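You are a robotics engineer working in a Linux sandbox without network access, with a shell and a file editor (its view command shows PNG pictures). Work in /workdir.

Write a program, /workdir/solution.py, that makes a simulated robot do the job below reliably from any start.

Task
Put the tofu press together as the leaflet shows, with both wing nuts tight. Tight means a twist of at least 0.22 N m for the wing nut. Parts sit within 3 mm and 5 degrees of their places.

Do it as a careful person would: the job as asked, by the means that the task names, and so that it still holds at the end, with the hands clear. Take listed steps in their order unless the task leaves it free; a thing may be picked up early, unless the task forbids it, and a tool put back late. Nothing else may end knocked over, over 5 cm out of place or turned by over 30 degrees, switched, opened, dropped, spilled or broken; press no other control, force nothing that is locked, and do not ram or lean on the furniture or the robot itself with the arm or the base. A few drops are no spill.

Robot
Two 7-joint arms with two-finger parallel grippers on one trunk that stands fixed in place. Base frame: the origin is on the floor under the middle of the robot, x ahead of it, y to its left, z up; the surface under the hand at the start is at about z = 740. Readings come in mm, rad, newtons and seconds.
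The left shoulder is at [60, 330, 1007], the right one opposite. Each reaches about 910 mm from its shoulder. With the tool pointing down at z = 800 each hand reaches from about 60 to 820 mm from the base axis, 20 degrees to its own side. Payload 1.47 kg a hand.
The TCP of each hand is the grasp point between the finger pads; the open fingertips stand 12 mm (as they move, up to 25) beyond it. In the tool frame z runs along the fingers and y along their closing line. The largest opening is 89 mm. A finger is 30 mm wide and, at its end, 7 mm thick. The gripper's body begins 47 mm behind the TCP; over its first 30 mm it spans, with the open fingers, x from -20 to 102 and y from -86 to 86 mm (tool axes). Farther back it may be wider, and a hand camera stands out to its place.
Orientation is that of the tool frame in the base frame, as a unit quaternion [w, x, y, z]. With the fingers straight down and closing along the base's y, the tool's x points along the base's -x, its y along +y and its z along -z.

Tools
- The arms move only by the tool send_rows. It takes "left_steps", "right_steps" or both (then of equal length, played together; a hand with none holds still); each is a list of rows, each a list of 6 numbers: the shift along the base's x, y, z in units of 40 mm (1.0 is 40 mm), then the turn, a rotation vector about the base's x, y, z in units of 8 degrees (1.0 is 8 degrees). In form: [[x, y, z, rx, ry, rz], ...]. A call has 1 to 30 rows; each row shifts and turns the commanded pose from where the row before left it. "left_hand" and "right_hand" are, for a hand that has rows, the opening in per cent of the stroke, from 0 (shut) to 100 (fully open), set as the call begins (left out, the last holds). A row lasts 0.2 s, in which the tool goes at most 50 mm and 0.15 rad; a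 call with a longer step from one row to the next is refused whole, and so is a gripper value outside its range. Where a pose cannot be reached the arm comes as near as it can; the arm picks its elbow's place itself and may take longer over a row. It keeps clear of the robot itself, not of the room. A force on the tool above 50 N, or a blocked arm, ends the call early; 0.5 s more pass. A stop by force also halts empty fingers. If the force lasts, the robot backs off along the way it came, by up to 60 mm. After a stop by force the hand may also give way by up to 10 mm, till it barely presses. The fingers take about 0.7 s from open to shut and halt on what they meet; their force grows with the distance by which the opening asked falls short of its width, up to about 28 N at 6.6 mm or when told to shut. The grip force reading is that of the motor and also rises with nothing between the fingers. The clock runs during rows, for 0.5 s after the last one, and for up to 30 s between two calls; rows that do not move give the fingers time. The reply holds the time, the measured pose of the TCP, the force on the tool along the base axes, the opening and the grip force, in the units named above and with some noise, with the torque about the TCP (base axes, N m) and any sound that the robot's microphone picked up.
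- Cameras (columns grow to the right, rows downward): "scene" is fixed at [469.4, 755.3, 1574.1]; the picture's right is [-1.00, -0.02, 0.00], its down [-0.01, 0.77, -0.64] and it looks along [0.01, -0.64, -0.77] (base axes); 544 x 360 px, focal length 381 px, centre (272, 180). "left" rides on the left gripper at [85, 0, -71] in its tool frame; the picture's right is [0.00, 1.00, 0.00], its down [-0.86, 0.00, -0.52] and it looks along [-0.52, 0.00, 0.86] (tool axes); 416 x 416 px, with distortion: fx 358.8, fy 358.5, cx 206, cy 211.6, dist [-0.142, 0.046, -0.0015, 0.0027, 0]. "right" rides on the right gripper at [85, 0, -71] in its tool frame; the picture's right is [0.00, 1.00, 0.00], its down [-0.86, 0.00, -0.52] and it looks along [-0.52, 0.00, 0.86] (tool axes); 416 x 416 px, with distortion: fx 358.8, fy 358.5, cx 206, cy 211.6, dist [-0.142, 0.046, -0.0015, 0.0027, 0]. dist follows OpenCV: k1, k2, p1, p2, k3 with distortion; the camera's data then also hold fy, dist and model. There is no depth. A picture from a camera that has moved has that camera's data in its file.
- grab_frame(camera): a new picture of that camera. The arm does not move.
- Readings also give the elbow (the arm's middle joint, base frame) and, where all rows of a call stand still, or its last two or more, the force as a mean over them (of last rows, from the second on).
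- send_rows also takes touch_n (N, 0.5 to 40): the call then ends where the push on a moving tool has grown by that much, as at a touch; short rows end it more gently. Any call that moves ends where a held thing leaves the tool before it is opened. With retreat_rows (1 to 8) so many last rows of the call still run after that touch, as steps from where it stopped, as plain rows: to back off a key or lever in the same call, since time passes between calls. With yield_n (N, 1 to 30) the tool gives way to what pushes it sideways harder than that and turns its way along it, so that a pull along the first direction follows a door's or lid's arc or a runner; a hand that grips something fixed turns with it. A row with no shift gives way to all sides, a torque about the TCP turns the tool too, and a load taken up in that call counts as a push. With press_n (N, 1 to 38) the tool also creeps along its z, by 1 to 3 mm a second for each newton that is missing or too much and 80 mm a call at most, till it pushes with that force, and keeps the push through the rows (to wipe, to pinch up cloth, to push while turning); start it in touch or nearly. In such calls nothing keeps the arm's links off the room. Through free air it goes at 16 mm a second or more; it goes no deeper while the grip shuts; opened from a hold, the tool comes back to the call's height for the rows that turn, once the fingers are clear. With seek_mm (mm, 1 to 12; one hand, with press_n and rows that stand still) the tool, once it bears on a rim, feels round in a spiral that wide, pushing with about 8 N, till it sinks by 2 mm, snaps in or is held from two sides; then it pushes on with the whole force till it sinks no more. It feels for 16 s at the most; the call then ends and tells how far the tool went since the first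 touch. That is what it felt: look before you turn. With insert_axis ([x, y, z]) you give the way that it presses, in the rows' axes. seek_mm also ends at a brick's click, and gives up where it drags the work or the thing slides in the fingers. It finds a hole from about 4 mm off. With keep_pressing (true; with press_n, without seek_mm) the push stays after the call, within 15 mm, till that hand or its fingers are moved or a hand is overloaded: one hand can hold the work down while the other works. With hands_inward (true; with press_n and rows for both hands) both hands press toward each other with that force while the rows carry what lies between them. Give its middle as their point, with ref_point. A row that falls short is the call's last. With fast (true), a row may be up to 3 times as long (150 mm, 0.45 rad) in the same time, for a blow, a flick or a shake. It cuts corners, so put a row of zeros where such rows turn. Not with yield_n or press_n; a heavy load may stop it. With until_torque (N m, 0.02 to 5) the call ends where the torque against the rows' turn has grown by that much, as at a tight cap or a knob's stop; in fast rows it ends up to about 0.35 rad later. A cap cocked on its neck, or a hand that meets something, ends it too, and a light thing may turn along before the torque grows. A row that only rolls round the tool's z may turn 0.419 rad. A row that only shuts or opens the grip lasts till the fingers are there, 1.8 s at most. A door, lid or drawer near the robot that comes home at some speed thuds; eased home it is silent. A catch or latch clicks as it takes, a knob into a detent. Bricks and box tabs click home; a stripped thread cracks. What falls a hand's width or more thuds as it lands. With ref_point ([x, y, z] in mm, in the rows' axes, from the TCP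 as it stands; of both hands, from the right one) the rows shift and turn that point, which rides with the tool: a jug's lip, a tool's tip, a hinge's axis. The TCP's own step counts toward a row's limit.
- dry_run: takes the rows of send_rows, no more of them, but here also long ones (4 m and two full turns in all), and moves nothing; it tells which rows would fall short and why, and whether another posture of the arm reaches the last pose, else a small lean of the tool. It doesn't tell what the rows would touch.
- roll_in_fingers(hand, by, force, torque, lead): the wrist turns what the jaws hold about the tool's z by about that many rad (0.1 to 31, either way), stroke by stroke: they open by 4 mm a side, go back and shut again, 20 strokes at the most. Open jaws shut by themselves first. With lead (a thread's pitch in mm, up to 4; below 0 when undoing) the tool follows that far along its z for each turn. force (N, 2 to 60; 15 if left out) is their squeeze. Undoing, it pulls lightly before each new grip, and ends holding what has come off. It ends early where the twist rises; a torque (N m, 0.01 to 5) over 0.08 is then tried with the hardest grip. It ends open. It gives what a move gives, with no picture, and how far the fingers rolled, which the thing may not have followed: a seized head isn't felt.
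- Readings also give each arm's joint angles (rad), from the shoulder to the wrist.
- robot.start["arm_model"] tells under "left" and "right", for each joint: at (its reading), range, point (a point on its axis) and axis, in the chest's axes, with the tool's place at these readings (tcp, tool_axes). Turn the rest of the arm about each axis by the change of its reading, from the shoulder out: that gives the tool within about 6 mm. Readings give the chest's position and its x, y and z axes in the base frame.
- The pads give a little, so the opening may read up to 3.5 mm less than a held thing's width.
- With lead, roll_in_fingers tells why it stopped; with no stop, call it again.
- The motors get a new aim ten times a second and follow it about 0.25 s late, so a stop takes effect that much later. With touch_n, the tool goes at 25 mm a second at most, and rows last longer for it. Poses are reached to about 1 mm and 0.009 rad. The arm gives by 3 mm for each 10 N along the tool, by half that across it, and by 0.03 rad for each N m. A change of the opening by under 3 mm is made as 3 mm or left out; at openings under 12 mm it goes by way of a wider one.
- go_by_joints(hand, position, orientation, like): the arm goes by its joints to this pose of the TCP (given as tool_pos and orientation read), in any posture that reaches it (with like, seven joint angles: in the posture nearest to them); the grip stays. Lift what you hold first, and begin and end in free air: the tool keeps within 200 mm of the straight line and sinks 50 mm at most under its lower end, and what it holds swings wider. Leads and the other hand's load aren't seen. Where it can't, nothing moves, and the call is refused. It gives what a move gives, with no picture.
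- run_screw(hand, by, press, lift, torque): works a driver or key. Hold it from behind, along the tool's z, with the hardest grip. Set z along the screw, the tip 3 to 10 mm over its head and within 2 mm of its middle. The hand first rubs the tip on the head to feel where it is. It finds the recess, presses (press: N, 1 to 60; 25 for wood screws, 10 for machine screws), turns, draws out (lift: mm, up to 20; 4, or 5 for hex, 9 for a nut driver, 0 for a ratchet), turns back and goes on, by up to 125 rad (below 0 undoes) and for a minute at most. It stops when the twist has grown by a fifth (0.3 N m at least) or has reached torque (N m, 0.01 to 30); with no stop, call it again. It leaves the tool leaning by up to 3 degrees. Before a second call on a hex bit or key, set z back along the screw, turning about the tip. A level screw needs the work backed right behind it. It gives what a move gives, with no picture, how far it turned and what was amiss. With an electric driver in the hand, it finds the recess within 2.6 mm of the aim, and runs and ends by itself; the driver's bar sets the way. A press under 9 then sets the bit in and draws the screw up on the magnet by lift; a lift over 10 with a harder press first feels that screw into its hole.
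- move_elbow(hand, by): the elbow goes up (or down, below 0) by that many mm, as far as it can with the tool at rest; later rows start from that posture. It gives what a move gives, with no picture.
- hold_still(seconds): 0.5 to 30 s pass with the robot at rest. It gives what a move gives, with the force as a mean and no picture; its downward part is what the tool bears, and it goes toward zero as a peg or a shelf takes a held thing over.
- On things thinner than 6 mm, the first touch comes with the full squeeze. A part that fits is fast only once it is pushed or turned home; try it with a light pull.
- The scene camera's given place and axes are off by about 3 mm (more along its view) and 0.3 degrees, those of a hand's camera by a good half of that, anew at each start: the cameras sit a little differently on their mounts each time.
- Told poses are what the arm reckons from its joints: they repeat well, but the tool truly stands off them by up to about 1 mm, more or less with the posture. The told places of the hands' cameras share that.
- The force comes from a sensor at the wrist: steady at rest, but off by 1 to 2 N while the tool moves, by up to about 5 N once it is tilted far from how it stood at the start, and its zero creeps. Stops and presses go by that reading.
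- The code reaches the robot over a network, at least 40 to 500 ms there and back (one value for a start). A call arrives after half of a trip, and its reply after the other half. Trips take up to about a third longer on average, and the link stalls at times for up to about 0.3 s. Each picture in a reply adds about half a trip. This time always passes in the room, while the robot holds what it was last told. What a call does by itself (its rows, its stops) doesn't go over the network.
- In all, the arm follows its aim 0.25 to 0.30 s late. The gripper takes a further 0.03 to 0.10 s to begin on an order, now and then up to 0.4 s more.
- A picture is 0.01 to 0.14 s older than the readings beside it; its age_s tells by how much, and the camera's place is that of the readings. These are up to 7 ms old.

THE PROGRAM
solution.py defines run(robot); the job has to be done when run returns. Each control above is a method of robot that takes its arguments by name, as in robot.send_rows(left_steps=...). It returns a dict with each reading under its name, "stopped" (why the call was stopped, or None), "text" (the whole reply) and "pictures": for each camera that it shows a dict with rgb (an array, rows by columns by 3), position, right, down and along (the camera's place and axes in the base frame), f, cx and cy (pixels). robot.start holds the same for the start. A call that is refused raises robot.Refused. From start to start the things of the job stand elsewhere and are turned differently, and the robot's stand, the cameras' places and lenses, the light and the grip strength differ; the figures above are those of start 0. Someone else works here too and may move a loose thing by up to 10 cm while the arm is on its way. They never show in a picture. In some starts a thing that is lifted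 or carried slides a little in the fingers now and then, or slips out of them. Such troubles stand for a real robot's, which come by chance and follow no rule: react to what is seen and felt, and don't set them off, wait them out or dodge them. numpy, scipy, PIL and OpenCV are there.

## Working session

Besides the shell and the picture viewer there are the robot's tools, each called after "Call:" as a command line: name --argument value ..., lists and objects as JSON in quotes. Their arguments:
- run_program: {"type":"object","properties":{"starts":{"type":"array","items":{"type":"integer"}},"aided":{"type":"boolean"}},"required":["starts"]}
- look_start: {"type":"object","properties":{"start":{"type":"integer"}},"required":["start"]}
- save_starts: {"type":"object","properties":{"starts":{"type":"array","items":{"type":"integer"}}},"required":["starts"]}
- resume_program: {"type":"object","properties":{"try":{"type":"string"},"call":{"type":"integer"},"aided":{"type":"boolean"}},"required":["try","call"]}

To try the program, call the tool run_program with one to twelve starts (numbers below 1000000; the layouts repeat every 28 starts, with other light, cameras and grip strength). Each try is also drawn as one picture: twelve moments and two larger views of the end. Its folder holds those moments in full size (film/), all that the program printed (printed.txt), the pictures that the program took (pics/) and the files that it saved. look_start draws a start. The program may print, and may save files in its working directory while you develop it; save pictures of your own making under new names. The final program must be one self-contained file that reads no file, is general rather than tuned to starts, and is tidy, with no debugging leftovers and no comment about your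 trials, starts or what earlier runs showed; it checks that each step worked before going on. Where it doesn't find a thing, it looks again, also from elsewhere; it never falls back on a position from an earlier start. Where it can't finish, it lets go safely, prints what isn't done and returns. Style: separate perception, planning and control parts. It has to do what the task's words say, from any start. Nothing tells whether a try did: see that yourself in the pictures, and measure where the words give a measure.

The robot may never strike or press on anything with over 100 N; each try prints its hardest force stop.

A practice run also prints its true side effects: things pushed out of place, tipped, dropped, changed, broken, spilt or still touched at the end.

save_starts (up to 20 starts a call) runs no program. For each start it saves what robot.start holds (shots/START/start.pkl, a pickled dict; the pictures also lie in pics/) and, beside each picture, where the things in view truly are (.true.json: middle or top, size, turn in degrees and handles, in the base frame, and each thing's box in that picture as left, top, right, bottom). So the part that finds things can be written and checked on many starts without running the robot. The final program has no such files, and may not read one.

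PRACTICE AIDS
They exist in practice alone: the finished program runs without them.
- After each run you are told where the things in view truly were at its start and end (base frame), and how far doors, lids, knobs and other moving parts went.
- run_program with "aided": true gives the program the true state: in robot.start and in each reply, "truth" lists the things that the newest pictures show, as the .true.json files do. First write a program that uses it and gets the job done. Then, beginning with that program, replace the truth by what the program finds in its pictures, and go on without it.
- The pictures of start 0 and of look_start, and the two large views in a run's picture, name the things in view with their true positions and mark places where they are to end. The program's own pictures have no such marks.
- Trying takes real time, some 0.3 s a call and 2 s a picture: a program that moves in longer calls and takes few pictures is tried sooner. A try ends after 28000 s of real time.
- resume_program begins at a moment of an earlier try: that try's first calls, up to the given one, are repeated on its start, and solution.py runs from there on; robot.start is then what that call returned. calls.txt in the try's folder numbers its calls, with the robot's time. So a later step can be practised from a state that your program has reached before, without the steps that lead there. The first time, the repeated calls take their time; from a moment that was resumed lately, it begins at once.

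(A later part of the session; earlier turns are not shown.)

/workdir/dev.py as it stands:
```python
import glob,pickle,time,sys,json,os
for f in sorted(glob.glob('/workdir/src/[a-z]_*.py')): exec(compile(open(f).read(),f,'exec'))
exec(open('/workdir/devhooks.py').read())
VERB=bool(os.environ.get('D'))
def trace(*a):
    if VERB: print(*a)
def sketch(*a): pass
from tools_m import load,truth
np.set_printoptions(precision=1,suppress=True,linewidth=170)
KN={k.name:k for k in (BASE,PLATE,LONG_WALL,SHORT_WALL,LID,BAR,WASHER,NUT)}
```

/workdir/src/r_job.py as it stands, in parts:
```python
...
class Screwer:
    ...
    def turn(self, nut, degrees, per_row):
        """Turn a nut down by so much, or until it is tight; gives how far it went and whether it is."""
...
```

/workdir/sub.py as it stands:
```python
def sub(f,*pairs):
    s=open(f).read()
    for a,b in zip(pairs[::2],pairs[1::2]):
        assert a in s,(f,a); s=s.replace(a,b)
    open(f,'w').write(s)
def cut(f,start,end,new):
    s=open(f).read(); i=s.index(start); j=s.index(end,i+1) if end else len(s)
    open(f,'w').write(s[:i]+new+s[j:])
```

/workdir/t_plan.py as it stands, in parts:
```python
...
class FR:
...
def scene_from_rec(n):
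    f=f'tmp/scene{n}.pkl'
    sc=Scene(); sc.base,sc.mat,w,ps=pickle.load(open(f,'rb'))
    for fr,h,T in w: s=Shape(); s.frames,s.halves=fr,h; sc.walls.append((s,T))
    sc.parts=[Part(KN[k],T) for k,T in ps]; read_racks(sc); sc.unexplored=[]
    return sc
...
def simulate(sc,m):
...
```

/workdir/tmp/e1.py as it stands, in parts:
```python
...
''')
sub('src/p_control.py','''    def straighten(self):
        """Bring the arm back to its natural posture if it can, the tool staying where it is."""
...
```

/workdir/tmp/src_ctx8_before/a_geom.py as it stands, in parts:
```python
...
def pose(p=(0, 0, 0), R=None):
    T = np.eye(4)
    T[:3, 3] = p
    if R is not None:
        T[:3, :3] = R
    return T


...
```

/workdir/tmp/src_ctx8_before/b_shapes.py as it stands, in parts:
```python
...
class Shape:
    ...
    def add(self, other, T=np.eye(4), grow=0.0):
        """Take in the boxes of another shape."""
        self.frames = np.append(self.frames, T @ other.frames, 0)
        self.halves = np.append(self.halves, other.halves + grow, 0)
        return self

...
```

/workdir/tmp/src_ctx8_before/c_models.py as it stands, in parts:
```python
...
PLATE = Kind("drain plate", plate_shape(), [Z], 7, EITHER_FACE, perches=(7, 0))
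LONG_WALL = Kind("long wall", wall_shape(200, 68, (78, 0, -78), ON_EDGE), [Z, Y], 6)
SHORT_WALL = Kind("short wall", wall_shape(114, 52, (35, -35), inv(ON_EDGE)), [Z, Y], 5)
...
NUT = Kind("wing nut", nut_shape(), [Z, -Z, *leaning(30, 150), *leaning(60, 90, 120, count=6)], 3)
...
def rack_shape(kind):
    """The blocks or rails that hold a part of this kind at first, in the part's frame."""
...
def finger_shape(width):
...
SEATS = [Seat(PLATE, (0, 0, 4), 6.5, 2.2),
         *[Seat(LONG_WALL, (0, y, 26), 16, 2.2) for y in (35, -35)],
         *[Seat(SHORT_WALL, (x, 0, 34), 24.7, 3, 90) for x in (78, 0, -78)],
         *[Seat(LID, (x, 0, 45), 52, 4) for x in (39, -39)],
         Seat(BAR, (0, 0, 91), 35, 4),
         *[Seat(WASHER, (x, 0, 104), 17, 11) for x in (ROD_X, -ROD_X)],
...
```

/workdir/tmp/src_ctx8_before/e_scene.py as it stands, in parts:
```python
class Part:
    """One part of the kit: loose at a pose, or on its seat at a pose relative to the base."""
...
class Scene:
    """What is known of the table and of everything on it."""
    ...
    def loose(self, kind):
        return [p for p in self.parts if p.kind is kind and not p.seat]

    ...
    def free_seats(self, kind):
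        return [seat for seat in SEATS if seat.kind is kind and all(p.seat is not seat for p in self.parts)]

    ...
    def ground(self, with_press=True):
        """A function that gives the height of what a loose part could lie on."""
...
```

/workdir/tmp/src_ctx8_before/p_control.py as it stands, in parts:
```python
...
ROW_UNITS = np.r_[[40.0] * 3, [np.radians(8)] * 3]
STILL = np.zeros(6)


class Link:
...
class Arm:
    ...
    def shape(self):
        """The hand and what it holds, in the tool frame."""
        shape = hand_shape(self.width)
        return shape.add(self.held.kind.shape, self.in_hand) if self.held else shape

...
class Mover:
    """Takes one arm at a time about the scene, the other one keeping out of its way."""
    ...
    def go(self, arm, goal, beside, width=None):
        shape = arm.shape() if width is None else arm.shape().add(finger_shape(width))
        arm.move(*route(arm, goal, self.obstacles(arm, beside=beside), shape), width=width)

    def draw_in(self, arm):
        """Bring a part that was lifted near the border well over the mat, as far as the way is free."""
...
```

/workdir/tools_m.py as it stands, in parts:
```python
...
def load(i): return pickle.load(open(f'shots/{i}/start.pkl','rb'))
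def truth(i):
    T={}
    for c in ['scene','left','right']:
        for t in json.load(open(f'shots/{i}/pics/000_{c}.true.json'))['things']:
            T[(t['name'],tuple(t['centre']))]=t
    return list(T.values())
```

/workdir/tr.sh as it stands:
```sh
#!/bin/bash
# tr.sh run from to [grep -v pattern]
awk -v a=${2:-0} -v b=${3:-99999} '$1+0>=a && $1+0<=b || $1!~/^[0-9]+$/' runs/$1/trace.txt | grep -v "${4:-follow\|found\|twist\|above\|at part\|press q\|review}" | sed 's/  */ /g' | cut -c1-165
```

View /workdir/runs/027_start132/film.png

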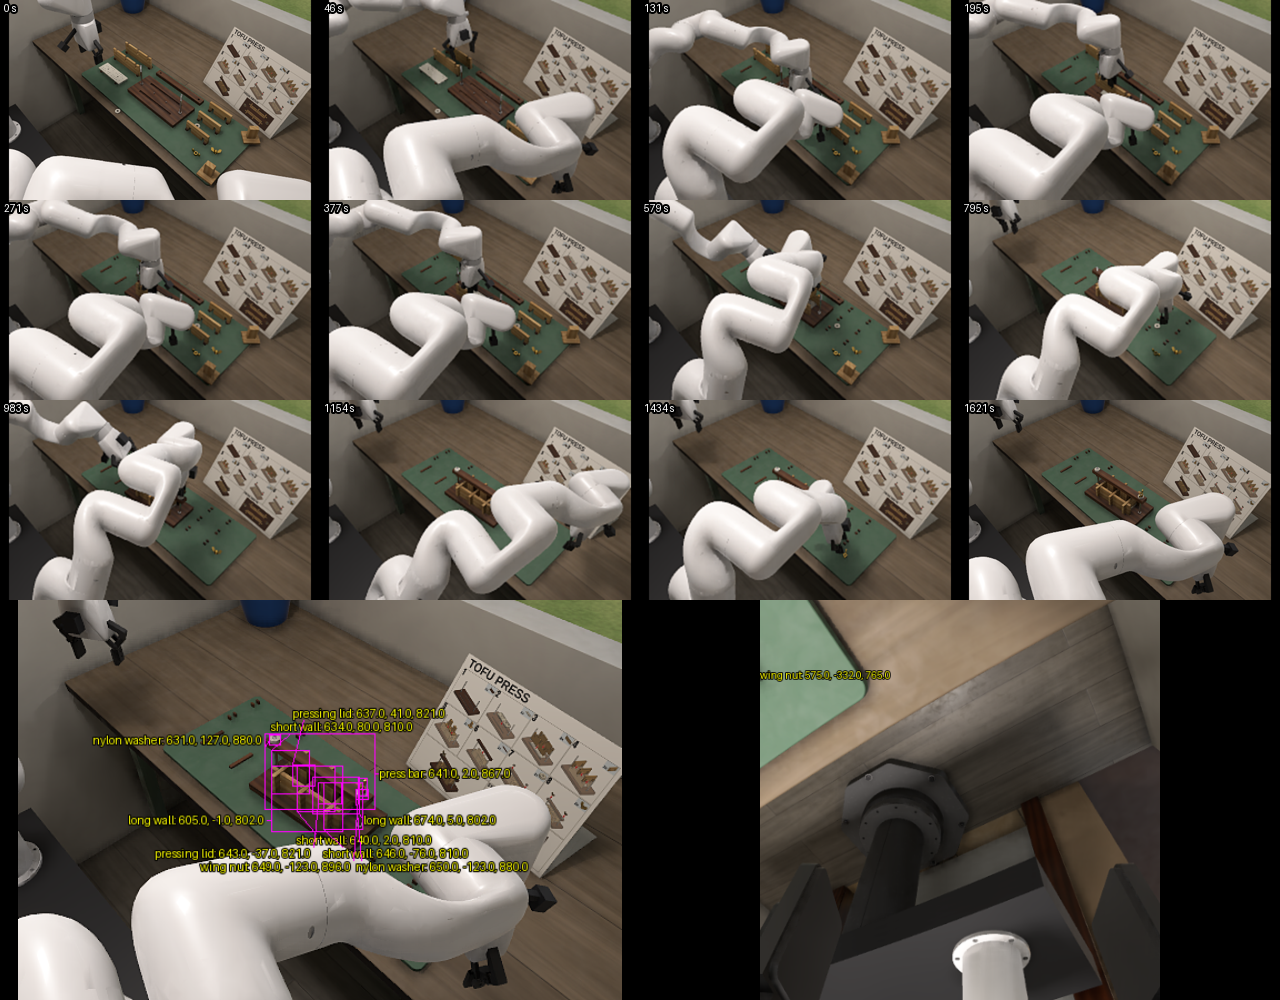

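```bash
cd /workdir && cat src/n_grasp.py
```

```text
class Grip:
    """A way to pinch a part: the tool's pose in the part's frame, at first and once the pads have squared it."""

    def __init__(self, hold, width, cost, skew=0, seats=True, firm=True, grounded=False):
        self.hold, self.width, self.cost, self.skew = hold, width, cost, skew
        self.seats, self.firm, self.grounded = seats, firm, grounded
        pivot = pose((fingertip(width) - 10) * Z)
        self.first = hold @ pivot @ pose(R=turn(X, skew)) @ inv(pivot) if skew else hold


def pinches(axis, width, points, depths, sides=(0,), tilts=range(0, 360, 15), skews=(0,), cost=0.0, seats=True):
    """Grips that close along an axis on a point, which lies some depth up the pads and aside of their middle."""
    grips, ahead = [], -Z if abs(axis[2]) < 0.5 else Y
    for tilt, y in itertools.product(tilts, (axis, -axis)):
        z = turn(axis, tilt) @ ahead
        R = np.array([np.cross(y, z), y, z]).T
        for (point, extra), depth, side, skew in itertools.product(points.items(), depths, sides, skews):
            hold = pose(point - R @ [side, 0, fingertip(width) - depth], R)
            total = cost + extra + 3 * depths.index(depth) + 0.5 * abs(side) + (8 + 1.5 * abs(skew)) * bool(skew)
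            grips.append(Grip(hold, width, total, skew, seats))
    return grips


def both_ways(costs):
    """Points along a part's x, to either side of its middle, with their costs."""
    return {(k * x, y, z): cost for (x, y, z), cost in costs.items() for k in (-1, 1)}


def bar_grips():
    points = both_ways({(55, 0, 0): 0, (25, 0, 0): 2, (75, 0, 0): 4, (92, 0, 0): 8})
    grips = pinches(Y, 30, points, (6, 3), (0, 7, -7), skews=(0, 5, -5, 10, -10))
    for grip in grips:
        sees_a_hole = abs(apply(grip.hold, [85, 0, -71])[0]) > ROD_X + 5
        grip.cost += 0 if sees_a_hole else 25
    return grips + pinches(Z, 18, both_ways({(0, 8, 0): 0, (0, -8, 0): 0, (40, 8, 0): 3, (40, -8, 0): 3}), (6, 3),
                           cost=5, seats=False)


def wall_grips(points, depths, height):
    upright = pinches(Y, 10, both_ways(points), depths, skews=(0, 4, -4, 8, -8))
    return upright + pinches(Z, height, both_ways({(0, 0, 0): 0, (39, 0, 0): 2}), (3.5,), (0, 8, -8), cost=5, seats=False)


MIDDLE = {(0, 0, 0): 0}
GRIPS = {
    PLATE: pinches(Y, 58, both_ways({(0, 0, 0): 0, (25, 0, 0): 4}), (3, 2), (0, 8, -8, 12, -12)),
    LONG_WALL: wall_grips({(0, 0, 22): 0, (39, 0, 22): 4}, (15, 9), 68),
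    SHORT_WALL: wall_grips({(0, 0, 18): 0, (8, 0, 18): 2, (14, 0, 18): 4}, (11, 7, 3), 52),
    LID: pinches(Y, 20, {(0, 0, 27): 0}, (9, 5), (0, 7, -7)) + pinches(X, 35, {(0, 0, 27): 3}, (9, 5), (0, 7, -7))
    + pinches(Y, 58, {(0, 0, -31): 8}, (4,), seats=False) + pinches(X, 66, {(0, 0, -31): 8}, (4,), seats=False),
    BAR: bar_grips(),
    WASHER: [grip for yaw in range(0, 180, 15)
             for grip in pinches(turn(Z, yaw) @ X, 24.5, MIDDLE, (3, 5, 2), (0, 5, -5, 9, -9, 12, -12), range(0, 360, 18))]
    + pinches(Z, 8, MIDDLE, (-2, -5), (0, 6, -6, 10, -10), cost=5, seats=False),
    NUT: pinches(Y, 15.5, {(0, 0, -5): 0}, (4,), tilts=(0,))
    + pinches(X, 42, {(0, 0, 6): 0}, (5, 4, 3), (0, 3, -3, 6, -6, 9, -9), range(0, 360, 10), seats=False)
    + pinches(Y, 15.5, {(0, 0, -5): 6}, (5, 3), (0, 6, -6), seats=False)
    + pinches(Z, 22, {(0, 0, 0): 10}, (5, 3), (0, 4, -4), seats=False),
}
SELF_RIGHTING = {NUT: 30, WASHER: 45, BAR: 40, LID: 18, PLATE: 20}   # the lean from which a part falls into place
STAND_OFF, SET_DOWN_RISES = 55.0, (26,)
WINDING = 115.0   # how far a wrist rolls either way without the elbow having to give
MEETING = np.array([450.0, 0.0, 920.0])   # about where both hands reach well
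BY_THE_HUB = pose((fingertip(15.5) - 6) * Z, turn(Z, -8) @ DOWN)   # the tool in the frame of a nut that it turns


def rough_grips(part):
    """Pinches from above on whatever a small part offers as it lies; it may turn in them."""
    if not part.kind.small:
        return []
    grips, points = [], apply(part.pose, part.kind.shape.edge)
    for yaw, pitch, side, depth in itertools.product(range(0, 360, 15), (0, 20, -20), (0, 6, -6, 11, -11),
                                                     (8, 5, 2, -2)):
        frame = pose(part.pose[:3, 3], yawed(yaw, pitch)) @ pose([side, 0, depth])
        local = apply(inv(frame), points)
        local = local[(np.abs(local[:, 0]) < 13) & (local[:, 2] < -1.5)]
        if len(local) > 0.15 * len(points):
            low, high = local[:, 1].min(), local[:, 1].max()
            ends = [local[np.abs(local[:, 1] - y) < 0.7][:, ::2] for y in (low, high)]
            askew = np.degrees(np.arctan2(np.linalg.norm(ends[0][:, None] - ends[1], axis=2).min(), high - low))
            margin = min(np.minimum(15 - np.abs(end[:, 0]), -end[:, 1]).max() for end in ends)
            tool = frame @ pose([0, (low + high) / 2, -fingertip(high - low)])
            cost = 10 + 0.4 * askew + 3 * max(0, 5 - margin) + 0.3 * abs(side) + 0.5 * (8 - depth)
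            grips.append(Grip(inv(part.pose) @ tool, 2 * np.ceil((high - low) / 2), cost, seats=False, firm=False))
    return grips


def tip_grips(part):
    """Pinches from above on both wing tips of a nut on its side, with the fingertips down on the ground."""
    if part.kind is not NUT or abs(part.pose[2, 2]) > 0.55 or abs(part.pose[2, 0]) > 0.4:
        return []
    across, grips = unit(part.pose[:3, 0] * [1, 1, 0.1]), []
    tips, ground = apply(part.pose, 7 * Z)[:2], apply(part.pose, NUT.shape.edge)[:, 2].min()
    for y, lean, side, height in itertools.product((across, -across), (0, 5, -5), (0, 4, -4, 8, -8), (1.2, 2.0, 2.8)):
        z = turn(y, lean) @ unit(np.cross(y, np.cross(y, Z)))
        R = np.array([np.cross(y, z), y, z]).T
        tool = pose(np.r_[tips, ground + height + 0.27 * abs(lean)] - R @ [side, 0, fingertip(41)], R)
        grips.append(Grip(inv(part.pose) @ tool, 41, height + 0.5 * abs(side) + 2 * abs(lean), seats=False, grounded=True))
    return grips


def grips_for(part):
    """The firm grips on a part as it lies; on a nut whose wings are near the ground, not the shallow ones."""
    tips = tip_grips(part)
    return tips + [grip for grip in GRIPS[part.kind] if not (tips and grip.width > 40)]


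class Plan:
    """Which arm takes a part how (from the other's hand, if there is a giver), and where it brings it from how far above."""

    def __init__(self, cost, arm, grip, opening, giver=None):
        self.cost, self.arm, self.grip, self.opening, self.giver = cost, arm, grip, opening, giver
        self.goal = self.rise = self.seat = None

    def leading_to(self, goal, cost, rise=None):
        plan = copy.copy(self)
        plan.goal, plan.cost, plan.rise = goal, cost, rise
        return plan


def lean_cost(tools):
    lean = np.degrees(np.arccos(np.clip(-tools[..., 2, 2], -1, 1)))
    return np.where(lean < 68, 0.14 * lean + 0.3 * np.maximum(lean - 40, 0), np.inf)


def tightness(obstacles, tools, widths, moves, least=2.4):
    """The cost of little room for the hand at tool poses and after some moves; below it 2 mm less will do."""
    room = np.zeros(len(tools))
    for width in np.unique(widths):
        i = np.flatnonzero(widths == width)
        room[i] = 8.0
        for move in moves:
            i = i[room[i] >= least]
            if len(i):
                room[i] = np.minimum(room[i], obstacles.clearance(hand_shape(width), pose(2 * Z) @ move(tools[i]), 8.0))
    return np.where(room >= least, 1.2 * (8 - room) + 20 * np.maximum(2.4 - room, 0), np.inf)


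def drawn_back(*distances):
    return [lambda tools, d=d: backed(tools, d) for d in distances]


def lifted(*heights):
    return [lambda tools, h=h: pose(h * Z) @ tools for h in heights]


def cheapest(costs, count):
    order = np.argsort(costs)[:count]
    return order[np.isfinite(costs[order])]


def pick_plans(part, grips, arms, obstacles):
    """The ways in which the arms can take a part as it lies, the best first."""
    tools = part.pose @ np.array([grip.first for grip in grips])
    costs = np.array([grip.cost for grip in grips]) + lean_cost(tools)
    costs[~np.any([arm.kinematics.may_reach(tools) for arm in arms], 0)] = np.inf
    order = cheapest(costs, 3000)
    grips, tools, costs = [grips[i] for i in order], tools[order], costs[order]
    widths, itself = np.array([grip.width for grip in grips]), Solids([(part.kind.shape, part.pose)])
    best, openings = np.full(len(grips), np.inf), widths.copy()
    for spare, extra in ((14, 0), (8, 3)):
        wide = np.minimum(widths + spare, STROKE)
        cost = extra + tightness(obstacles[None], tools, wide, drawn_back(0, 15, 35, STAND_OFF), 1.2)
        cost += tightness(itself, pose(-2 * Z) @ tools, wide, drawn_back(0)) * 0.01
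        openings, best = np.where(cost < best, wide, openings), np.minimum(cost, best)
    costs = costs + best + 0.01 * tightness(obstacles[None], tools, widths + 1, drawn_back(0) + lifted(12), 1.2)
    plans = []
    for arm in arms:
        order = cheapest(np.where(arm.kinematics.may_reach(tools), costs, np.inf), 700)
        if len(order):
            ends = backed(tools[order], STAND_OFF)
            effort = np.max([strain(arm.kinematics, T, obstacles[arm])
                             for T in (tools[order], ends, pose(20 * Z) @ tools[order])], 0)
            effort[obstacles[arm].clearance(body_shape(), ends, 5.0) < 4] = np.inf
            plans += [Plan(costs[i] + e + part.blame(arm, grips[i]), arm, grips[i], openings[i])
                      for i, e in zip(order, effort) if np.isfinite(e)]
    return sorted(plans, key=lambda plan: plan.cost)


def best_plan(picks, goals_of, obstacles, rises):
    """The cheapest pick together with a goal, from goals_of(grip), at which the hand can let go."""
    best, pairs = None, []
    for n, pick in enumerate(picks):
        if best is None or pick.cost < best.cost:
            pairs += [(pick, goal, extra) for goal, extra in goals_of(pick.grip)]
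        if len(pairs) < 300 and n + 1 < len(picks):
            continue
        for arm in dict.fromkeys(pick.arm for pick, _, _ in pairs):
            mine = [pair for pair in pairs if pair[0].arm is arm]
            tools = np.array([goal @ pick.grip.hold for pick, goal, _ in mine])
            costs = np.array([pick.cost + extra for pick, _, extra in mine]) + lean_cost(tools)
            widths = np.array([pick.grip.width + 10 for pick, _, _ in mine])
            i = np.flatnonzero((costs < (best.cost if best else np.inf)) & arm.kinematics.may_reach(tools))
            room = tightness(obstacles[arm], tools[i], widths[i], drawn_back(0, 20, 45) + lifted(10, 25, rises[0]))
            i, room = i[np.isfinite(room)], room[np.isfinite(room)]
            if len(i):
                low, *high = (strain(arm.kinematics, pose(h * Z) @ tools[i], obstacles[arm]) for h in (0, *rises))
                totals = costs[i] + room + np.maximum(low, high) + 5 * np.arange(len(rises))[:, None]
                level, k = np.unravel_index(np.argmin(totals), totals.shape)
                if totals[level, k] < (best.cost if best else np.inf):
                    pick, goal, _ = mine[i[k]]
                    best = pick.leading_to(goal, totals[level, k], rises[level])
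        pairs = []
    return best


def meeting_attitude(giver, second, yaw=0, tilt=0):
    """A part's pose, round the origin, at which two hands that hold it both come from above and from their own sides."""
    a, b = giver.grip.hold[:3, 2], second.hold[:3, 2]
    across, down, inward = unit(a - b), unit(a + b), -np.sign(giver.arm.home[1, 3]) * Y
    R = np.array([np.cross(inward, -Z), inward, -Z]).T @ np.array([np.cross(across, down), across, down])
    return pose(R=turn(Z, yaw) @ turn(X, tilt) @ R) @ pose(-(giver.grip.hold + second.hold)[:3, 3] / 2)


def meeting_strain(giver, taker, seconds, poses, obstacles):
    """How awkward it is for both arms to hold a part at these poses, the taker by these holds."""
    return sum(np.maximum(*(strain(arm.kinematics, backed(tools, back), obstacles) for back in (0, STAND_OFF)))
               for arm, tools in ((giver.arm, poses @ giver.grip.hold), (taker, poses @ seconds)))


def passing_plans(part, arms, obstacles):
    """The ways in which a hand can get a part, by a grip that seats it, from the other hand; the best first."""
    square = [grip for grip in GRIPS[part.kind] if not grip.skew]
    seconds = [grip for grip in square if grip.seats and abs(grip.hold[2, 2]) > 0.7 and np.isfinite(
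        min(lean_cost(pose(R=S) @ grip.hold) for S in part.kind.symmetry))]
    seconds = sorted(seconds, key=lambda grip: grip.cost - 5 * abs(grip.hold[2, 2]))[:120]
    holds, widths = np.array([grip.hold for grip in seconds]), np.array([grip.width + 14 for grip in seconds])
    picks, plans = pick_plans(part, square, arms, obstacles), []
    for giving, taker in (arms, arms[::-1]):
        pairs = []
        for giver in [pick for pick in picks if pick.arm is giving][:40]:
            hand = Solids([(hand_shape(giver.grip.width + 10), backed(giver.grip.hold, back)) for back in (0, 45)])
            apart = np.degrees(np.arccos(np.clip(holds[:, :3, 2] @ giver.grip.hold[:3, 2], -1, 1)))
            room = np.where((apart > 50) & (apart < 135), 0.05 * np.abs(apart - 90), np.inf)
            for i in np.flatnonzero(np.isfinite(room)):
                clear = hand.clearance(hand_shape(widths[i]), [holds[i], backed(holds[i], 40)], 25.0).min()
                if clear > 6:
                    pairs.append((giver.cost + seconds[i].cost + room[i] + 0.6 * (25 - clear), giver, i))
        for i in {pair[2] for pair in pairs}:
            options = sorted((pair for pair in pairs if pair[2] == i), key=lambda pair: pair[0])[:4]
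            for cost, giver, _ in options:
                poses = np.array([shifted(meeting_attitude(giver, seconds[i], yaw), MEETING) for yaw in (0, 30, -30)])
                cost += meeting_strain(giver, taker, holds[i], poses, Solids([])).min()
                if np.isfinite(cost):
                    plans.append(Plan(cost + part.blame(taker, seconds[i]), taker, seconds[i], widths[i], giver))
    return sorted(plans, key=lambda plan: plan.cost)


def plan_meeting(scene, part, plan, obstacles):
    """Complete a plan with the place where the hands meet: low, and rather not over the press."""
    giver, second = plan.giver, plan.grip.hold
    poses = np.array([shifted(meeting_attitude(giver, plan.grip, yaw, tilt), MEETING + shift)
                      for yaw in (0, 30, -30) for tilt in (0, 20, -20)
                      for shift in itertools.product((-80, 0, 80), (-180, -90, 0, 90, 180), (-70, -20, 40))])
    costs = meeting_strain(giver, plan.arm, second, poses, obstacles) + 0.04 * (poses[:, 2, 3] - scene.table_z)
    costs += 0.05 * np.maximum(0, 230 - np.linalg.norm(poses[:, :2, 3] - scene.base[:2, 3], axis=1))
    both = Shape().add(part.kind.shape).add(hand_shape(giver.opening), giver.grip.hold)
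    for back in (0, STAND_OFF):
        both.add(hand_shape(plan.opening), backed(second, back))
    for i in cheapest(costs, len(costs)):
        if obstacles.clearance(both, [poses[i]])[0] > 25:
            plan.giver = giver.leading_to(poses[i], costs[i])
            return plan
    return None


def plan_seating(scene, part, picks, obstacles):
    """The best of some picks that puts a part on a free seat; a washer may slide down the last bit by itself."""
    kind, seats = part.kind, scene.free_seats(part.kind)
    goals = [(raised(scene.base @ seat.pose, above) @ pose(R=turn(Z, yaw) @ S), above * (kind is WASHER))
             for seat in seats for yaw in (range(0, 360, 20) if kind.small else (0,))
             for S in kind.symmetry[::2 if kind.small else 1] for above in {WASHER: (0, 7), NUT: (7,)}.get(kind, (0,))]
    plan = best_plan(picks, lambda grip: [(T, cost) for T, cost in goals if T[2] @ grip.hold[:, 2] < -0.37], obstacles,
                     (seats[0].entry + 45, seats[0].entry + 22))
    if plan:
        plan.seat = min(seats, key=lambda seat: gap(scene.base @ seat.pose, plan.goal)[0])
        plan.goal = pose((scene.base @ plan.seat.pose)[:3, 3], plan.goal[:3, :3])
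        if kind is NUT:
            winding = plan.arm.kinematics.winding([plan.goal @ plan.grip.hold])[0]
            plan.goal = plan.goal @ pose(R=turn(Z, winding + WINDING - 20))
    return plan


def plan_turning(nut, arms, obstacles):
    """The arm that turns a nut best, and its pose on the nut with room for a long stroke."""
    tools, options = np.array([nut @ pose(R=turn(Z, yaw)) @ BY_THE_HUB for yaw in (0, 180)]), []
    for arm in arms:
        windings = arm.kinematics.winding(tools)
        k = np.argmin(np.abs(windings + 40))
        halfway = tools[k] @ pose(R=turn(Z, -windings[k]))
        options.append((strain(arm.kinematics, [halfway, backed(halfway, 25)], obstacles).max(), arm, tools[k]))
    cost, arm, tool = min(options, key=lambda option: option[0])
    if not np.isfinite(cost):
        raise Trouble("no hand can reach the wing nut")
    return arm, tool


def free_places(scene, part, arms):
    """Level poses on the mat where a part has room round it and is handy for its seat, each with a cost."""
    kind, obstacles = part.kind, Solids(scene.things([part]) + scene.walls)
    seat = (scene.base @ scene.free_seats(kind)[0].pose)[:2, 3]
    grid = itertools.product(np.arange(-390, 391, 30), np.arange(-135, 136, 15))
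    spots = apply(scene.mat, [(x, y, -kind.corners[:, 2].min()) for x, y in grid])
    poses = np.array([pose(p, turn(Z, yaw)) for p in spots for yaw in ((0,) if kind.small else range(0, 180, 30))])
    reach = np.abs(kind.corners).max(0)
    if kind.small:
        reach[:2] = kind.radius
    footprint = Shape().box(-reach, reach)
    corners = (inv(scene.mat) @ poses)[:, :2] @ np.c_[footprint.corners()[0], np.ones(8)].T
    border = (MAT_HALF - np.abs(corners).max(2)).min(1)
    poses, border = poses[border > 0], border[border > 0]
    low, high = (obstacles.clearance(footprint, pose(height * Z) @ poses, 70.0) for height in (0, 70))
    room = np.minimum(low + 30 * kind.small, high)
    costs = np.where(low < 12, np.inf, 0.45 * (70 - room)) + 0.05 * np.maximum(np.abs(poses[:, 0, 3] - 490) - 70, 0)
    costs += (0.06 if kind.small else 0.01) * np.linalg.norm(poses[:, :3, 3] - part.pose[:3, 3], axis=1)
    if kind.small:
        low_way = np.linspace(part.pose[:3, 3], poses[:, :3, 3], 12) + 60 * Z
        costs += 0.6 * np.maximum(60 - border, 0) + 15 * (obstacles.distance(low_way).min(0) < 30)
    costs += np.min([sum(0.2 * np.maximum(np.linalg.norm(spot - arm.kinematics.shoulder[:2], axis=-1) - 600, 0)
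                         for spot in (poses[:, :2, 3], seat)) for arm in arms], 0)
    best = best_apart(poses[:, :3, 3], poses[:, :3, :3], -costs, 70, 20, 8 if kind.small else 12)
    turns = range(0, 360, 30) if kind.small else (0, 180)
    return [(poses[i] @ pose(R=turn(Z, yaw)), costs[i]) for i in best if np.isfinite(costs[i]) for yaw in turns]


@functools.lru_cache(None)
def hand_corners(width):
    return np.vstack([hand_shape(width + spare).corners().reshape(-1, 3) for spare in (0, 10)])


def lowest_pose(kind, grip, attitude):
    """A part in this attitude over a free place, as low as it and the hand can go; and how far it then falls."""
    rest = -(kind.corners @ attitude[2]).min()
    height = max(rest, 1.0 - apply(pose(R=attitude) @ grip.hold, hand_corners(grip.width))[:, 2].min())
    return pose((height + kind.corners[:, 2].min()) * Z, attitude), height - rest


def upright_attitudes(part, grip):
    """Attitudes from which a part falls upright, leaning so as to bring the hand more above it; with costs."""
    for S in part.kind.symmetry[::2]:
        fingers = S @ grip.hold[:3, 2]
        for lean in np.linspace(0, SELF_RIGHTING.get(part.kind, 0), 4):
            if lean == 0 or lean < angle(fingers, -Z):
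                yield turn(np.cross(fingers, -Z) + 1e-9 * X, lean) @ S, 0.25 * lean


def any_attitudes(part, grip):
    """Attitudes in which to leave a part, with costs: upright, else on a side, else as it is."""
    R = part.pose[:3, :3]
    up = R[:, np.argmax(np.abs(R[2]))]
    lying = [(swing(up * np.sign(up[2]), Z) @ R, 25), (R, 75)]
    if part.kind is NUT:
        lying[:1] = [(turn(X, k * tilt), cost) for k in (-1, 1) for tilt, cost in ((85, 25), (135, 38))]
    return list(upright_attitudes(part, grip)) + [(turn(Z, -heading(A)) @ A, cost) for A, cost in lying]


def resting_goals(scene, part, attitudes, arms):
    """A function that gives for a grip the poses, with costs, in which it can set a part down in the open."""
    places = free_places(scene, part, arms)

    @functools.lru_cache(None)
    def goals_of(grip):
        options = []
        for attitude, cost in attitudes(part, grip):
            T, fall = lowest_pose(part.kind, grip, attitude)
            lean = lean_cost(T @ grip.hold)
            if fall < 5 and np.isfinite(lean):
                options.append((cost + 2 * fall + lean, cost + 2 * fall, T))
        if not options:
            return []
        _, cost, T = min(options, key=lambda option: option[0])
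        wings_to_robot = [part.kind is NUT and (place @ T)[0, 2] < -0.55 for place, _ in places]
        return [(place @ T, cost + extra + 10 * awkward) for (place, extra), awkward in zip(places, wings_to_robot)]

    return goals_of


def plan_setting_down(scene, part, grips, attitudes, arms, obstacles):
    """How to take a part with one of these grips and set it down in the open in one of these attitudes."""
    goals_of = resting_goals(scene, part, attitudes, arms)
    grips = [grip for grip in grips if np.isfinite(lean_cost(part.pose @ grip.first)) and goals_of(grip)]
    picks = sorted(pick_plans(part, grips, arms, obstacles) if grips else [],
                   key=lambda pick: pick.cost + min(cost for _, cost in goals_of(pick.grip)))
    return best_plan(picks[:120], goals_of, obstacles, SET_DOWN_RISES)


def plan_putting_back(scene, arm, obstacles):
    """Where an arm can set down what it holds."""
    part, grip = arm.held, Grip(inv(arm.in_hand), round(arm.held_width), 0)
    goals_of = resting_goals(scene, part, any_attitudes, [arm])
    plan = best_plan([Plan(0, arm, grip, None)], goals_of, {arm: obstacles}, SET_DOWN_RISES)
    if not plan:
        raise Trouble(f"there is no place for the {part.kind.name}")
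    return plan


def plan_next(scene, kind, arms, obstacles_without):
    """The next part of a kind to take, and where to: to its seat, else to stand upright, else into the open."""
    obstacles = {part: obstacles_without(part) for part in scene.loose(kind)}

    def straight(part):
        picks = pick_plans(part, [grip for grip in GRIPS[kind] if grip.seats], arms, obstacles[part])
        return plan_seating(scene, part, picks, obstacles[part])

    def righted(part):
        return plan_setting_down(scene, part, grips_for(part), upright_attitudes, arms, obstacles[part])

    def passed(part):
        picks = passing_plans(part, arms, obstacles[part])
        plan = (plan_seating(scene, part, picks, obstacles[part])
                or best_plan(picks, resting_goals(scene, part, upright_attitudes, arms), obstacles[part],
                             SET_DOWN_RISES))
        return plan and plan_meeting(scene, part, plan, obstacles[part][None])

    def moved(part):
        return plan_setting_down(scene, part, grips_for(part) + rough_grips(part), any_attitudes, arms, obstacles[part])

    def options(planner, parts):
        return [(plan, part) for part in parts for plan in [planner(part)] if plan]

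    found = options(straight, obstacles)
    if all(plan.cost > 50 for plan, _ in found):
        found += options(righted, [part for part in obstacles if not found or abs(part.pose[2, 2]) < 0.97])
    if all(plan.cost > 60 for plan, _ in found) and not kind.small:
        found += options(passed, [part for part in obstacles if part.pose[2, 2] < 0.9])
    found = found or options(moved, obstacles)
    if not found:
        raise Trouble(f"there is no way to take the {kind.name}")
    return min(found, key=lambda option: option[0].cost + 15 * (option[0].seat is None))
```

```bash
cd /workdir && cat src/m_plan.py; cat t_plan.py; ./tr.sh 027_start132 50 160 "found\|review" | cut -c1-200
```

```text
class Trouble(Exception):
    """A step did not work out."""


class Impasse(Trouble):
    """Trying again would be of no use."""


def yawed(yaw, pitch=0.0):
    """The hand pointing down; at yaw 0 its camera is on the robot's side."""
    return turn(Z, yaw) @ turn(Y, pitch) @ DOWN


def backed(T, by):
    """A tool pose (or several) drawn back along its fingers."""
    return T @ pose(-by * Z)


def strain(kinematics, tools, obstacles):
    """How awkward each tool pose is for an arm; infinite where it cannot be taken."""
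    q, spare = kinematics.solve(tools)
    joints = kinematics.forward(q)[1]
    links = np.stack([joints[:, 3], (joints[:, 3] + joints[:, 4]) / 2, joints[:, 4]], 1)
    room = obstacles.distance(links, 100).min(1)
    roll = np.abs(q[:, 6])
    cost = 25 * np.maximum(roll - 1.9, 0) + 0.15 * np.maximum(50 - spare, 0) + 0.01 * np.maximum(250 - spare, 0)
    cost += 20 * np.clip(0.35 - q[:, 5], 0, 0.7) + 10 * np.maximum(np.abs(q[:, 4]) - 1.3, 0)
    elbow_behind = kinematics.shoulder[0] - joints[:, 3, 0]
    cost += 0.3 * np.maximum(elbow_behind - 20, 0)
    fine = (spare > 4) & (roll < 2.75) & (room > 75) & (elbow_behind < 115) & (np.abs(q[:, 2]) < 1.1)
    return np.where(fine, cost, np.inf)


def viewpoints(arm, target, distance, obstacles, eyes=(), probes=None, screens=None, pitches=(-12, 3, 18), apart=45):
    """Tool poses from which the arm's camera sees the target past the screens, and apart from these eyes; best first."""
    camera = arm.lens.mount
    tools = np.array([pose(target, yawed(yaw, pitch)) @ pose(-camera[:3, 3] - distance * camera[:3, 2])
                      for yaw in range(0, 360, 20) for pitch in pitches])
    places = (tools @ camera)[:, :3, 3]
    cost = strain(arm.kinematics, tools, obstacles)
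    cost[obstacles.clearance(hand_shape(STROKE), tools) < 20] = np.inf
    probes = np.array([target + 10 * Z]) if probes is None else probes
    for i in np.flatnonzero(np.isfinite(cost)):
        shift, spin = gap(arm.tool, tools[i])
        cost[i] += 0.01 * shift + 0.03 * spin + 40 * (screens or obstacles).hides(probes, places[i], 0, 3).mean()
        cost[i] += sum(0.6 * max(0, apart - angle(places[i] - target, eye - target)) for eye in eyes)
    return [(cost[i], tools[i]) for i in np.argsort(cost) if np.isfinite(cost[i])]


def side_viewpoints(arm, holder, way, scene):
    """Poses from which an arm sees what the other holds across that one's line of sight, and out of its way."""
    kind, at = holder.held.kind, holder.tool @ holder.in_hand
    swept = [(Shape().add(holder.shape(), grow=10), tool) for tool in [holder.tool, *way]]
    obstacles = scene.obstacles(more=swept + [holder.kinematics.forearm(holder.joints)])
    screens = scene.obstacles(more=[(hand_shape(holder.width), holder.tool)])
    probes, eye = apply(at, kind.shape.edge[::5]), (holder.tool @ holder.lens.mount)[:3, 3]

    def square_on(tool):
        return 0 if kind.small else 14 * np.cos(2 * np.radians(heading(tool) - heading(at))) ** 2

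    options = [(cost + 0.08 * further + square_on(tool), tool) for further in (0, 35, 70, 115) for cost, tool in
               viewpoints(arm, at[:3, 3] - 25 * Z, 235 + 0.35 * kind.radius + further, obstacles, [eye], probes, screens,
                          (-44, -33, -22), 60)]
    return sorted(options, key=lambda option: option[0])


def route(arm, goal, obstacles, shape, margin=14.0):
    """Waypoints that take a shape in the arm's tool frame to the goal, clear of the obstacles."""
    start, kinematics = arm.tool, arm.kinematics
    ends = obstacles.clearance(shape, [start, goal])

    def within_reach(T):
        for _ in range(12):
            if kinematics.solve([T])[1][0] > 5:
                break
            T = shifted(T, 12 * unit((kinematics.shoulder - T[:3, 3] + 247 * T[:3, 2]) * [1, 1, 0]))
        return T

    def room(a, b, q):
        return obstacles.clearance(shape, kinematics.path(q, a, b, 12, 0.06, 0.06)).min()

    distance, spin = gap(start, goal)
    if room(start, goal, arm.joints) >= (min(margin, ends.min() - 1) if distance < 60 and spin < 20 else margin):
        return [goal]
    lowest = max(start[2, 3], goal[2, 3])
    for aside, height in itertools.product((0, 0.35, 0.7), lowest + np.array([0, 25, 50, 80, 115, 150, 200])):
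        up, over = (within_reach(shifted(T, [0, aside * (arm.home[1, 3] - T[1, 3]), height - T[2, 3]]))
                    for T in (start, goal))
        leaving, arriving = np.minimum(margin if aside else 2, ends - 0.7)
        if (room(start, up, arm.joints) >= leaving and room(up, over, arm.joints) >= margin
                and room(over, goal, kinematics.solve([over])[0][0]) >= arriving):
            return [up, over, goal]
    if margin > 5:
        return route(arm, goal, obstacles, shape, 5)
    raise Trouble("no free way for the hand")
from dev import *
class FR:
    class Refused(Exception): pass
    def __init__(s,start): s.start=start
def scene_from_rec(n):
    f=f'tmp/scene{n}.pkl'
    sc=Scene(); sc.base,sc.mat,w,ps=pickle.load(open(f,'rb'))
    for fr,h,T in w: s=Shape(); s.frames,s.halves=fr,h; sc.walls.append((s,T))
    sc.parts=[Part(KN[k],T) for k,T in ps]; read_racks(sc); sc.unexplored=[]
    return sc
def tell(tag,part,pl,t0):
    a=part.pose@pl.grip.first; b=pl.goal@pl.grip.hold
    if V_ or tag!='seat' or pl.cost>24: print('  ',tag,part.kind.name,part.pose[:3,3].round(),'%.0f'%angle(part.pose[:3,2],Z),pl.arm.side[0],'cost %.0f'%pl.cost,'w',pl.grip.width,'' if pl.grip.firm else 'rough','lean %.0f %.0f'%(angle(a[:3,2],-Z),angle(b[:3,2],-Z)),'skew',pl.grip.skew,'goal',pl.goal[:3,3].round(),'%.0f'%angle(pl.goal[:3,2],Z),'rise',pl.rise,'%.1fs'%(time.time()-t0))
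def simulate(sc,m):
    for seat in SEATS:
        if not sc.loose(seat.kind): continue
        for k in range(4):
            t0=time.time()
            try: pl,part=plan_next(sc,seat.kind,m.arms,m.obstacles_without); straight=pl.seat
            except Trouble as e: print('   NONE',e,[p.pose[:3,3].round() for p in sc.loose(seat.kind)]); part=sc.loose(seat.kind)[0]; straight=sc.free_seats(seat.kind)[0]; break
            tell('seat' if straight else 'down',part,pl,t0)
            if pl.giver: print('      PASS',pl.giver.goal[:3,3].round())
            if straight:
                a=pl.arm; part.held=True; a.held=part; a.in_hand=inv(pl.grip.hold)
                def put(a,T,w):
                    x,y,z,ww=Rotation.from_matrix(T[:3,:3]).as_quat(); r=m.link.readings
                    r[a.side+'_tool_pos']=T[:3,3]; r[a.side+'_orientation']=[ww,x,y,z]; r[a.side+'_joint angles']=a.kinematics.solve([T])[0][0]; r[a.side+'_gripper_width']=w
                at=lambda h: raised(pl.goal,h)@pl.grip.hold
                put(a,at(pl.rise),pl.grip.width); put(a.other,a.other.home,89); t0=time.time()
                o=side_viewpoints(a.other,a,[at(pl.seat.entry+8),at(0),backed(at(0),45)],sc); ok=None
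                for k,(c,T) in enumerate(o[:5]):
                    try: route(a.other,T,m.obstacles(a.other,beside=True),a.other.shape()); ok=k; break
                    except Trouble: pass
                if V_ or ok is None or o[ok][0]>35:
                    P=raised(pl.goal,pl.rise)[:3,3]; e=(T@a.lens.mount)[:3,3] if o else P
                    print('      helper',part.kind.name,a.other.side[0],len(o),ok,ok is not None and ('cost %.0f'%c,(e-P).round(),'apart %.0f'%angle(e-P,(a.tool@a.lens.mount)[:3,3]-P)),'%.1fs'%(time.time()-t0))
                put(a,a.home,89); a.held=None; part.held=False
                break
            up=angle(pl.goal[:3,2],Z); up=min(up,180-up) if len(part.kind.symmetry)>2 else up
            if up<=SELF_RIGHTING.get(part.kind,0)+1: part.pose=level_pose(pl.goal,754-part.kind.corners[:,2].min())
            elif part.kind is NUT: part.pose=pose([*pl.goal[:2,3],762],turn(Z,40)@turn(X,90))
            else: part.pose=pl.goal
        part.seat=straight or sc.free_seats(seat.kind)[0]; part.on_base=part.seat.pose; sc.move_base(sc.base)
        if seat.kind is NUT:
            try: plan_turning(raised(part.pose,7),m.arms,sc.obstacles())
            except Trouble as e: print('   ',e)
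if __name__=='__main__':
  V_=os.environ.get('V')
  for n in map(int,sys.argv[1:]):
    sc=scene_from_rec(n); m=Mover(FR(load(n%28)),sc); print(n); T0=time.time()
    simulate(sc,m); print('   total %.0fs'%(time.time()-T0))
51 press q 0.86 [-0.3 -0.2 -0.1 0.0 0.0 -0.0]
51 seated? q 0.79 338 [0.1 -0.6 0.2 -0.2 0.0 -0.0]
51 long wall SEAT left cost 3.6 [695.1 294.6 788.5] tilt 0.23 lean 0.23 0.07 w 10 skew 0 firm True to [615.5 0.6 802.7] 0.07
55 confirm [0.6 0.9 -0.0 0.0 0.2 0.0] q 0.85 p 0.93 n 164
57 at part [0.6 -0.1 -0.1 -0.0 -0.2 -0.2] False
58 gripped 9.9 10 (0.60 0.10 0.10)
65 press q 0.81 [-10.2 1.5 -0.2 -0.0 -0.0 4.3]
65 held q 0.20 305 [0.8 -0.3 -0.3 -0.1 1.6 -0.3] 2
65 slid q 0.49 390 [-0.2 -0.9 19.7 0.5 -1.5 -0.1]
69 press q 0.81 [-0.1 -0.3 0.4 -0.0 0.0 -0.0]
69 held q 0.58 410 [-0.5 -0.3 -0.4 0.5 -0.3 -0.2] 2
72 push [-0.5 -0.7 16.2] [-0.3 0.2 -0.1] [1.6 -1.0 5.9] [0.0 -0.1 -0.2]
79 press q 0.86 [0.1 -0.1 -0.2 -0.0 0.0 0.0]
79 held q 0.78 386 [0.0 -0.5 0.1 0.7 0.2 0.3] 2
82 press q 0.82 [-0.2 0.1 0.1 -0.0 0.0 -0.0]
82 held q 0.81 405 [0.0 -0.3 -0.2 0.6 -0.1 0.0] 2
88 push [0.2 -0.6 8.6] [-0.0 -0.0 -0.4] [0.7 -0.0 5.3] [0.9 0.7 0.1]
89 push [-0.0 0.2 8.7] [-0.0 -0.0 -0.4] [0.9 -0.2 6.6] [0.8 0.8 0.0]
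90 push [-0.0 0.6 8.6] [-0.0 -0.0 -0.4] [0.8 -0.4 5.5] [1.1 0.5 -0.1]
91 push [-0.1 1.2 8.5] [0.1 -0.0 -0.4] [1.1 -0.9 5.4] [1.3 0.2 0.0]
92 push [0.1 2.2 8.3] [0.1 -0.0 -0.4] [1.2 -0.9 5.5] [1.5 0.0 0.2]
93 push [0.1 2.7 8.2] [0.1 -0.0 -0.4] [0.4 -1.5 5.4] [1.9 0.6 0.5]
101 press q 0.84 [0.2 -0.2 -0.1 0.0 0.0 0.0]
101 held q 0.65 390 [-0.7 0.2 1.0 -0.5 0.2 0.2] 2
104 press q 0.80 [-0.0 0.1 0.2 -0.0 -0.0 -0.0]
104 held q 0.67 406 [0.5 0.5 -0.4 -0.5 -0.3 0.0] 2
110 push [0.1 -0.4 7.4] [0.2 -0.0 -0.0] [2.2 -1.6 7.1] [1.8 0.7 0.0]
111 push [-0.1 0.2 7.4] [0.1 -0.1 -0.1] [1.8 -1.4 5.7] [1.8 0.1 0.0]
112 push [-0.0 0.6 7.5] [0.0 -0.1 -0.1] [1.1 -1.4 6.9] [1.7 0.8 0.1]
113 push [-0.4 1.5 7.4] [0.1 -0.1 -0.1] [1.1 -1.2 5.8] [2.2 -0.1 0.1]
114 push [-0.5 2.6 7.0] [0.2 -0.2 -0.1] [0.9 -1.7 6.3] [2.4 0.5 0.0]
122 press q 0.85 [-0.1 -0.0 -0.3 0.0 -0.0 -0.0]
122 held q 0.62 398 [-0.4 -0.0 0.5 -0.6 0.2 -0.1] 2
125 press q 0.81 [0.1 0.2 0.1 0.0 -0.0 -0.0]
125 held q 0.57 406 [0.2 0.3 -0.5 -0.2 -0.4 0.0] 2
130 push [-0.1 -0.4 7.5] [0.1 0.2 -0.1] [1.4 -1.3 7.6] [1.0 -0.1 0.1]
131 push [-0.2 -0.2 7.5] [0.2 0.2 -0.1] [2.2 -1.9 6.7] [1.1 -0.4 0.0]
132 push [-0.0 0.3 7.3] [0.4 0.2 -0.3] [1.6 -2.5 6.7] [1.7 -0.6 -0.2]
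133 push [0.1 1.4 7.2] [0.3 0.3 -0.3] [2.3 -2.2 6.0] [1.5 -0.6 -0.3]
134 push [0.1 1.5 7.2] [0.4 0.2 -0.3] [1.5 -2.6 6.0] [1.8 -0.4 -0.3]
135 push [-0.1 4.1 7.2] [0.3 -0.1 -0.3] [1.4 -1.6 5.5] [2.2 -1.1 -0.6]
137 TROUBLE the long wall does not go in
152 guess long wall [513.0 299.0 789.0] q 0.81 p 0.88 n 1026
158 inspect long wall [512.8 298.7 788.6] ((0 0.79 0.87) (0 0.79 0.87) (0 0.79 0.87) (0 0.79 0.87))
158 long wall SEAT left cost 3.8 [512.8 298.7 788.6] tilt 0.16 lean 0.16 0.07 w 10 skew 0 firm True to [605.4 -0.6 802.5] 0.07
```

```bash
cd /workdir && python - <<'E'
from sub import *
sub('src/n_grasp.py',
'''    costs += np.min([sum(0.2 * np.maximum(np.linalg.norm(spot - arm.kinematics.shoulder[:2], axis=-1) - 600, 0)
                         for spot in (poses[:, :2, 3], seat)) for arm in arms], 0)
''','''    costs += np.min([stretch(arm, kind, poses[:, :2, 3]) + stretch(arm, kind, seat)
                     for arm in arms for seat in seats], 0)
    if part.pose[2, 2] > 0.97:
        costs += 60 * (np.linalg.norm(poses[:, :2, 3] - part.pose[:2, 3], axis=1) < 70)
''',
'''    seat = (scene.base @ scene.free_seats(kind)[0].pose)[:2, 3]
''','''    seats = [(scene.base @ seat.pose)[:2, 3] for seat in scene.free_seats(kind)]
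''',
'''def free_places(scene, part, arms):''','''def stretch(arm, kind, spots):
    """The cost of an arm's reaching out to these spots; for a nut the hand cannot lean to get further."""
    far = np.linalg.norm(spots - arm.kinematics.shoulder[:2], axis=-1)
    return 0.2 * np.maximum(far - 600, 0) + 1.5 * np.maximum(far - (625 if kind is NUT else 730), 0)


def free_places(scene, part, arms):''')
sub('src/p_control.py',
'''        shape = arm.shape() if width is None else arm.shape().add(finger_shape(width))
''','''        shape = arm.shape() if width is None else arm.shape().add(finger_shape(width))
        if arm.held and not arm.held.kind.small:
            shape.add(arm.held.kind.shape, pose(SAG * Z) @ arm.in_hand)
''',
'''STILL = np.zeros(6)
''','''STILL = np.zeros(6)
SAG = 12.0   # room left under a large part that is carried, in mm
''')
E
cat > tmp/s14.py <<'E'
from t_plan import *
import t_plan; t_plan.V_=None
sc0=scene_from_rec(48)
rng=np.random.default_rng(int(sys.argv[1]))
for n in map(int,sys.argv[2:]):
    TR=truth(n); b=np.array([t for t in TR if t['name']=='press base'][0]['centre'],float); b[2]=776
    sc=Scene(); m=Mover(FR(load(n)),sc); sc.unexplored=[]
    sc.base=pose(b,turn(Z,90)); sc.mat=pose([b[0],b[1],754],turn(Z,90))
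    for k,dx,dy in ((PLATE,-45,295),(LONG_WALL,45,295),(LONG_WALL,125,295),(SHORT_WALL,-25,-245),(SHORT_WALL,50,-245),(SHORT_WALL,125,-245)):
        sc.racks.append((rack_shape(k),pose([b[0]+dx,b[1]+dy,{PLATE:765,LONG_WALL:788,SHORT_WALL:780}[k]],turn(Z,90))))
    for s in SEATS[:-2]:
        p=Part(s.kind,sc.base@s.pose); p.seat=s; p.on_base=s.pose; sc.parts.append(p)
    for t in TR:
        if t['name']=='wing nut':
            c=np.array(t['centre'],float)
            if t['tilt']<5: T=pose(c,turn(Z,90))
            else:
                R=turn(Z,rng.uniform(0,360))@turn(Y,17)@turn(X,90); g=sc.ground()(c[None,:2])[0]
                T=pose([c[0],c[1],g-(NUT.shape.edge@R[2]).min()],R)
            sc.parts.append(Part(NUT,T))
    print('layout',n,b[:2],[p.pose[:2,3].round() for p in sc.loose(NUT)],flush=True)
    simulate(sc,m)
E
export PYTHONPATH=$PYTHONPATH:/workdir; (timeout 280 python tmp/s14.py 0 20 0 1 2 3 4 5 6 7 8 9 10 11 12 > tmp/o1.txt 2>&1 &) ; timeout 280 python tmp/s14.py 0 13 14 15 16 17 18 19 21 22 23 24 25 26 27 > tmp/o2.txt 2>&1; sleep 3; cat tmp/o1.txt tmp/o2.txt | grep -v helper | cut -c1-150
```

```text
Traceback (most recent call last):
  File "/workdir/tmp/s14.py", line 3, in <module>
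    sc0=scene_from_rec(48)
  File "/workdir/t_plan.py", line 7, in scene_from_rec
    sc=Scene(); sc.base,sc.mat,w,ps=pickle.load(open(f,'rb'))
                                                ~~~~^^^^^^^^
FileNotFoundError: [Errno 2] No such file or directory: 'tmp/scene48.pkl'
Traceback (most recent call last):
  File "/workdir/tmp/s14.py", line 3, in <module>
    sc0=scene_from_rec(48)
  File "/workdir/t_plan.py", line 7, in scene_from_rec
    sc=Scene(); sc.base,sc.mat,w,ps=pickle.load(open(f,'rb'))
                                                ~~~~^^^^^^^^
FileNotFoundError: [Errno 2] No such file or directory: 'tmp/scene48.pkl'
```

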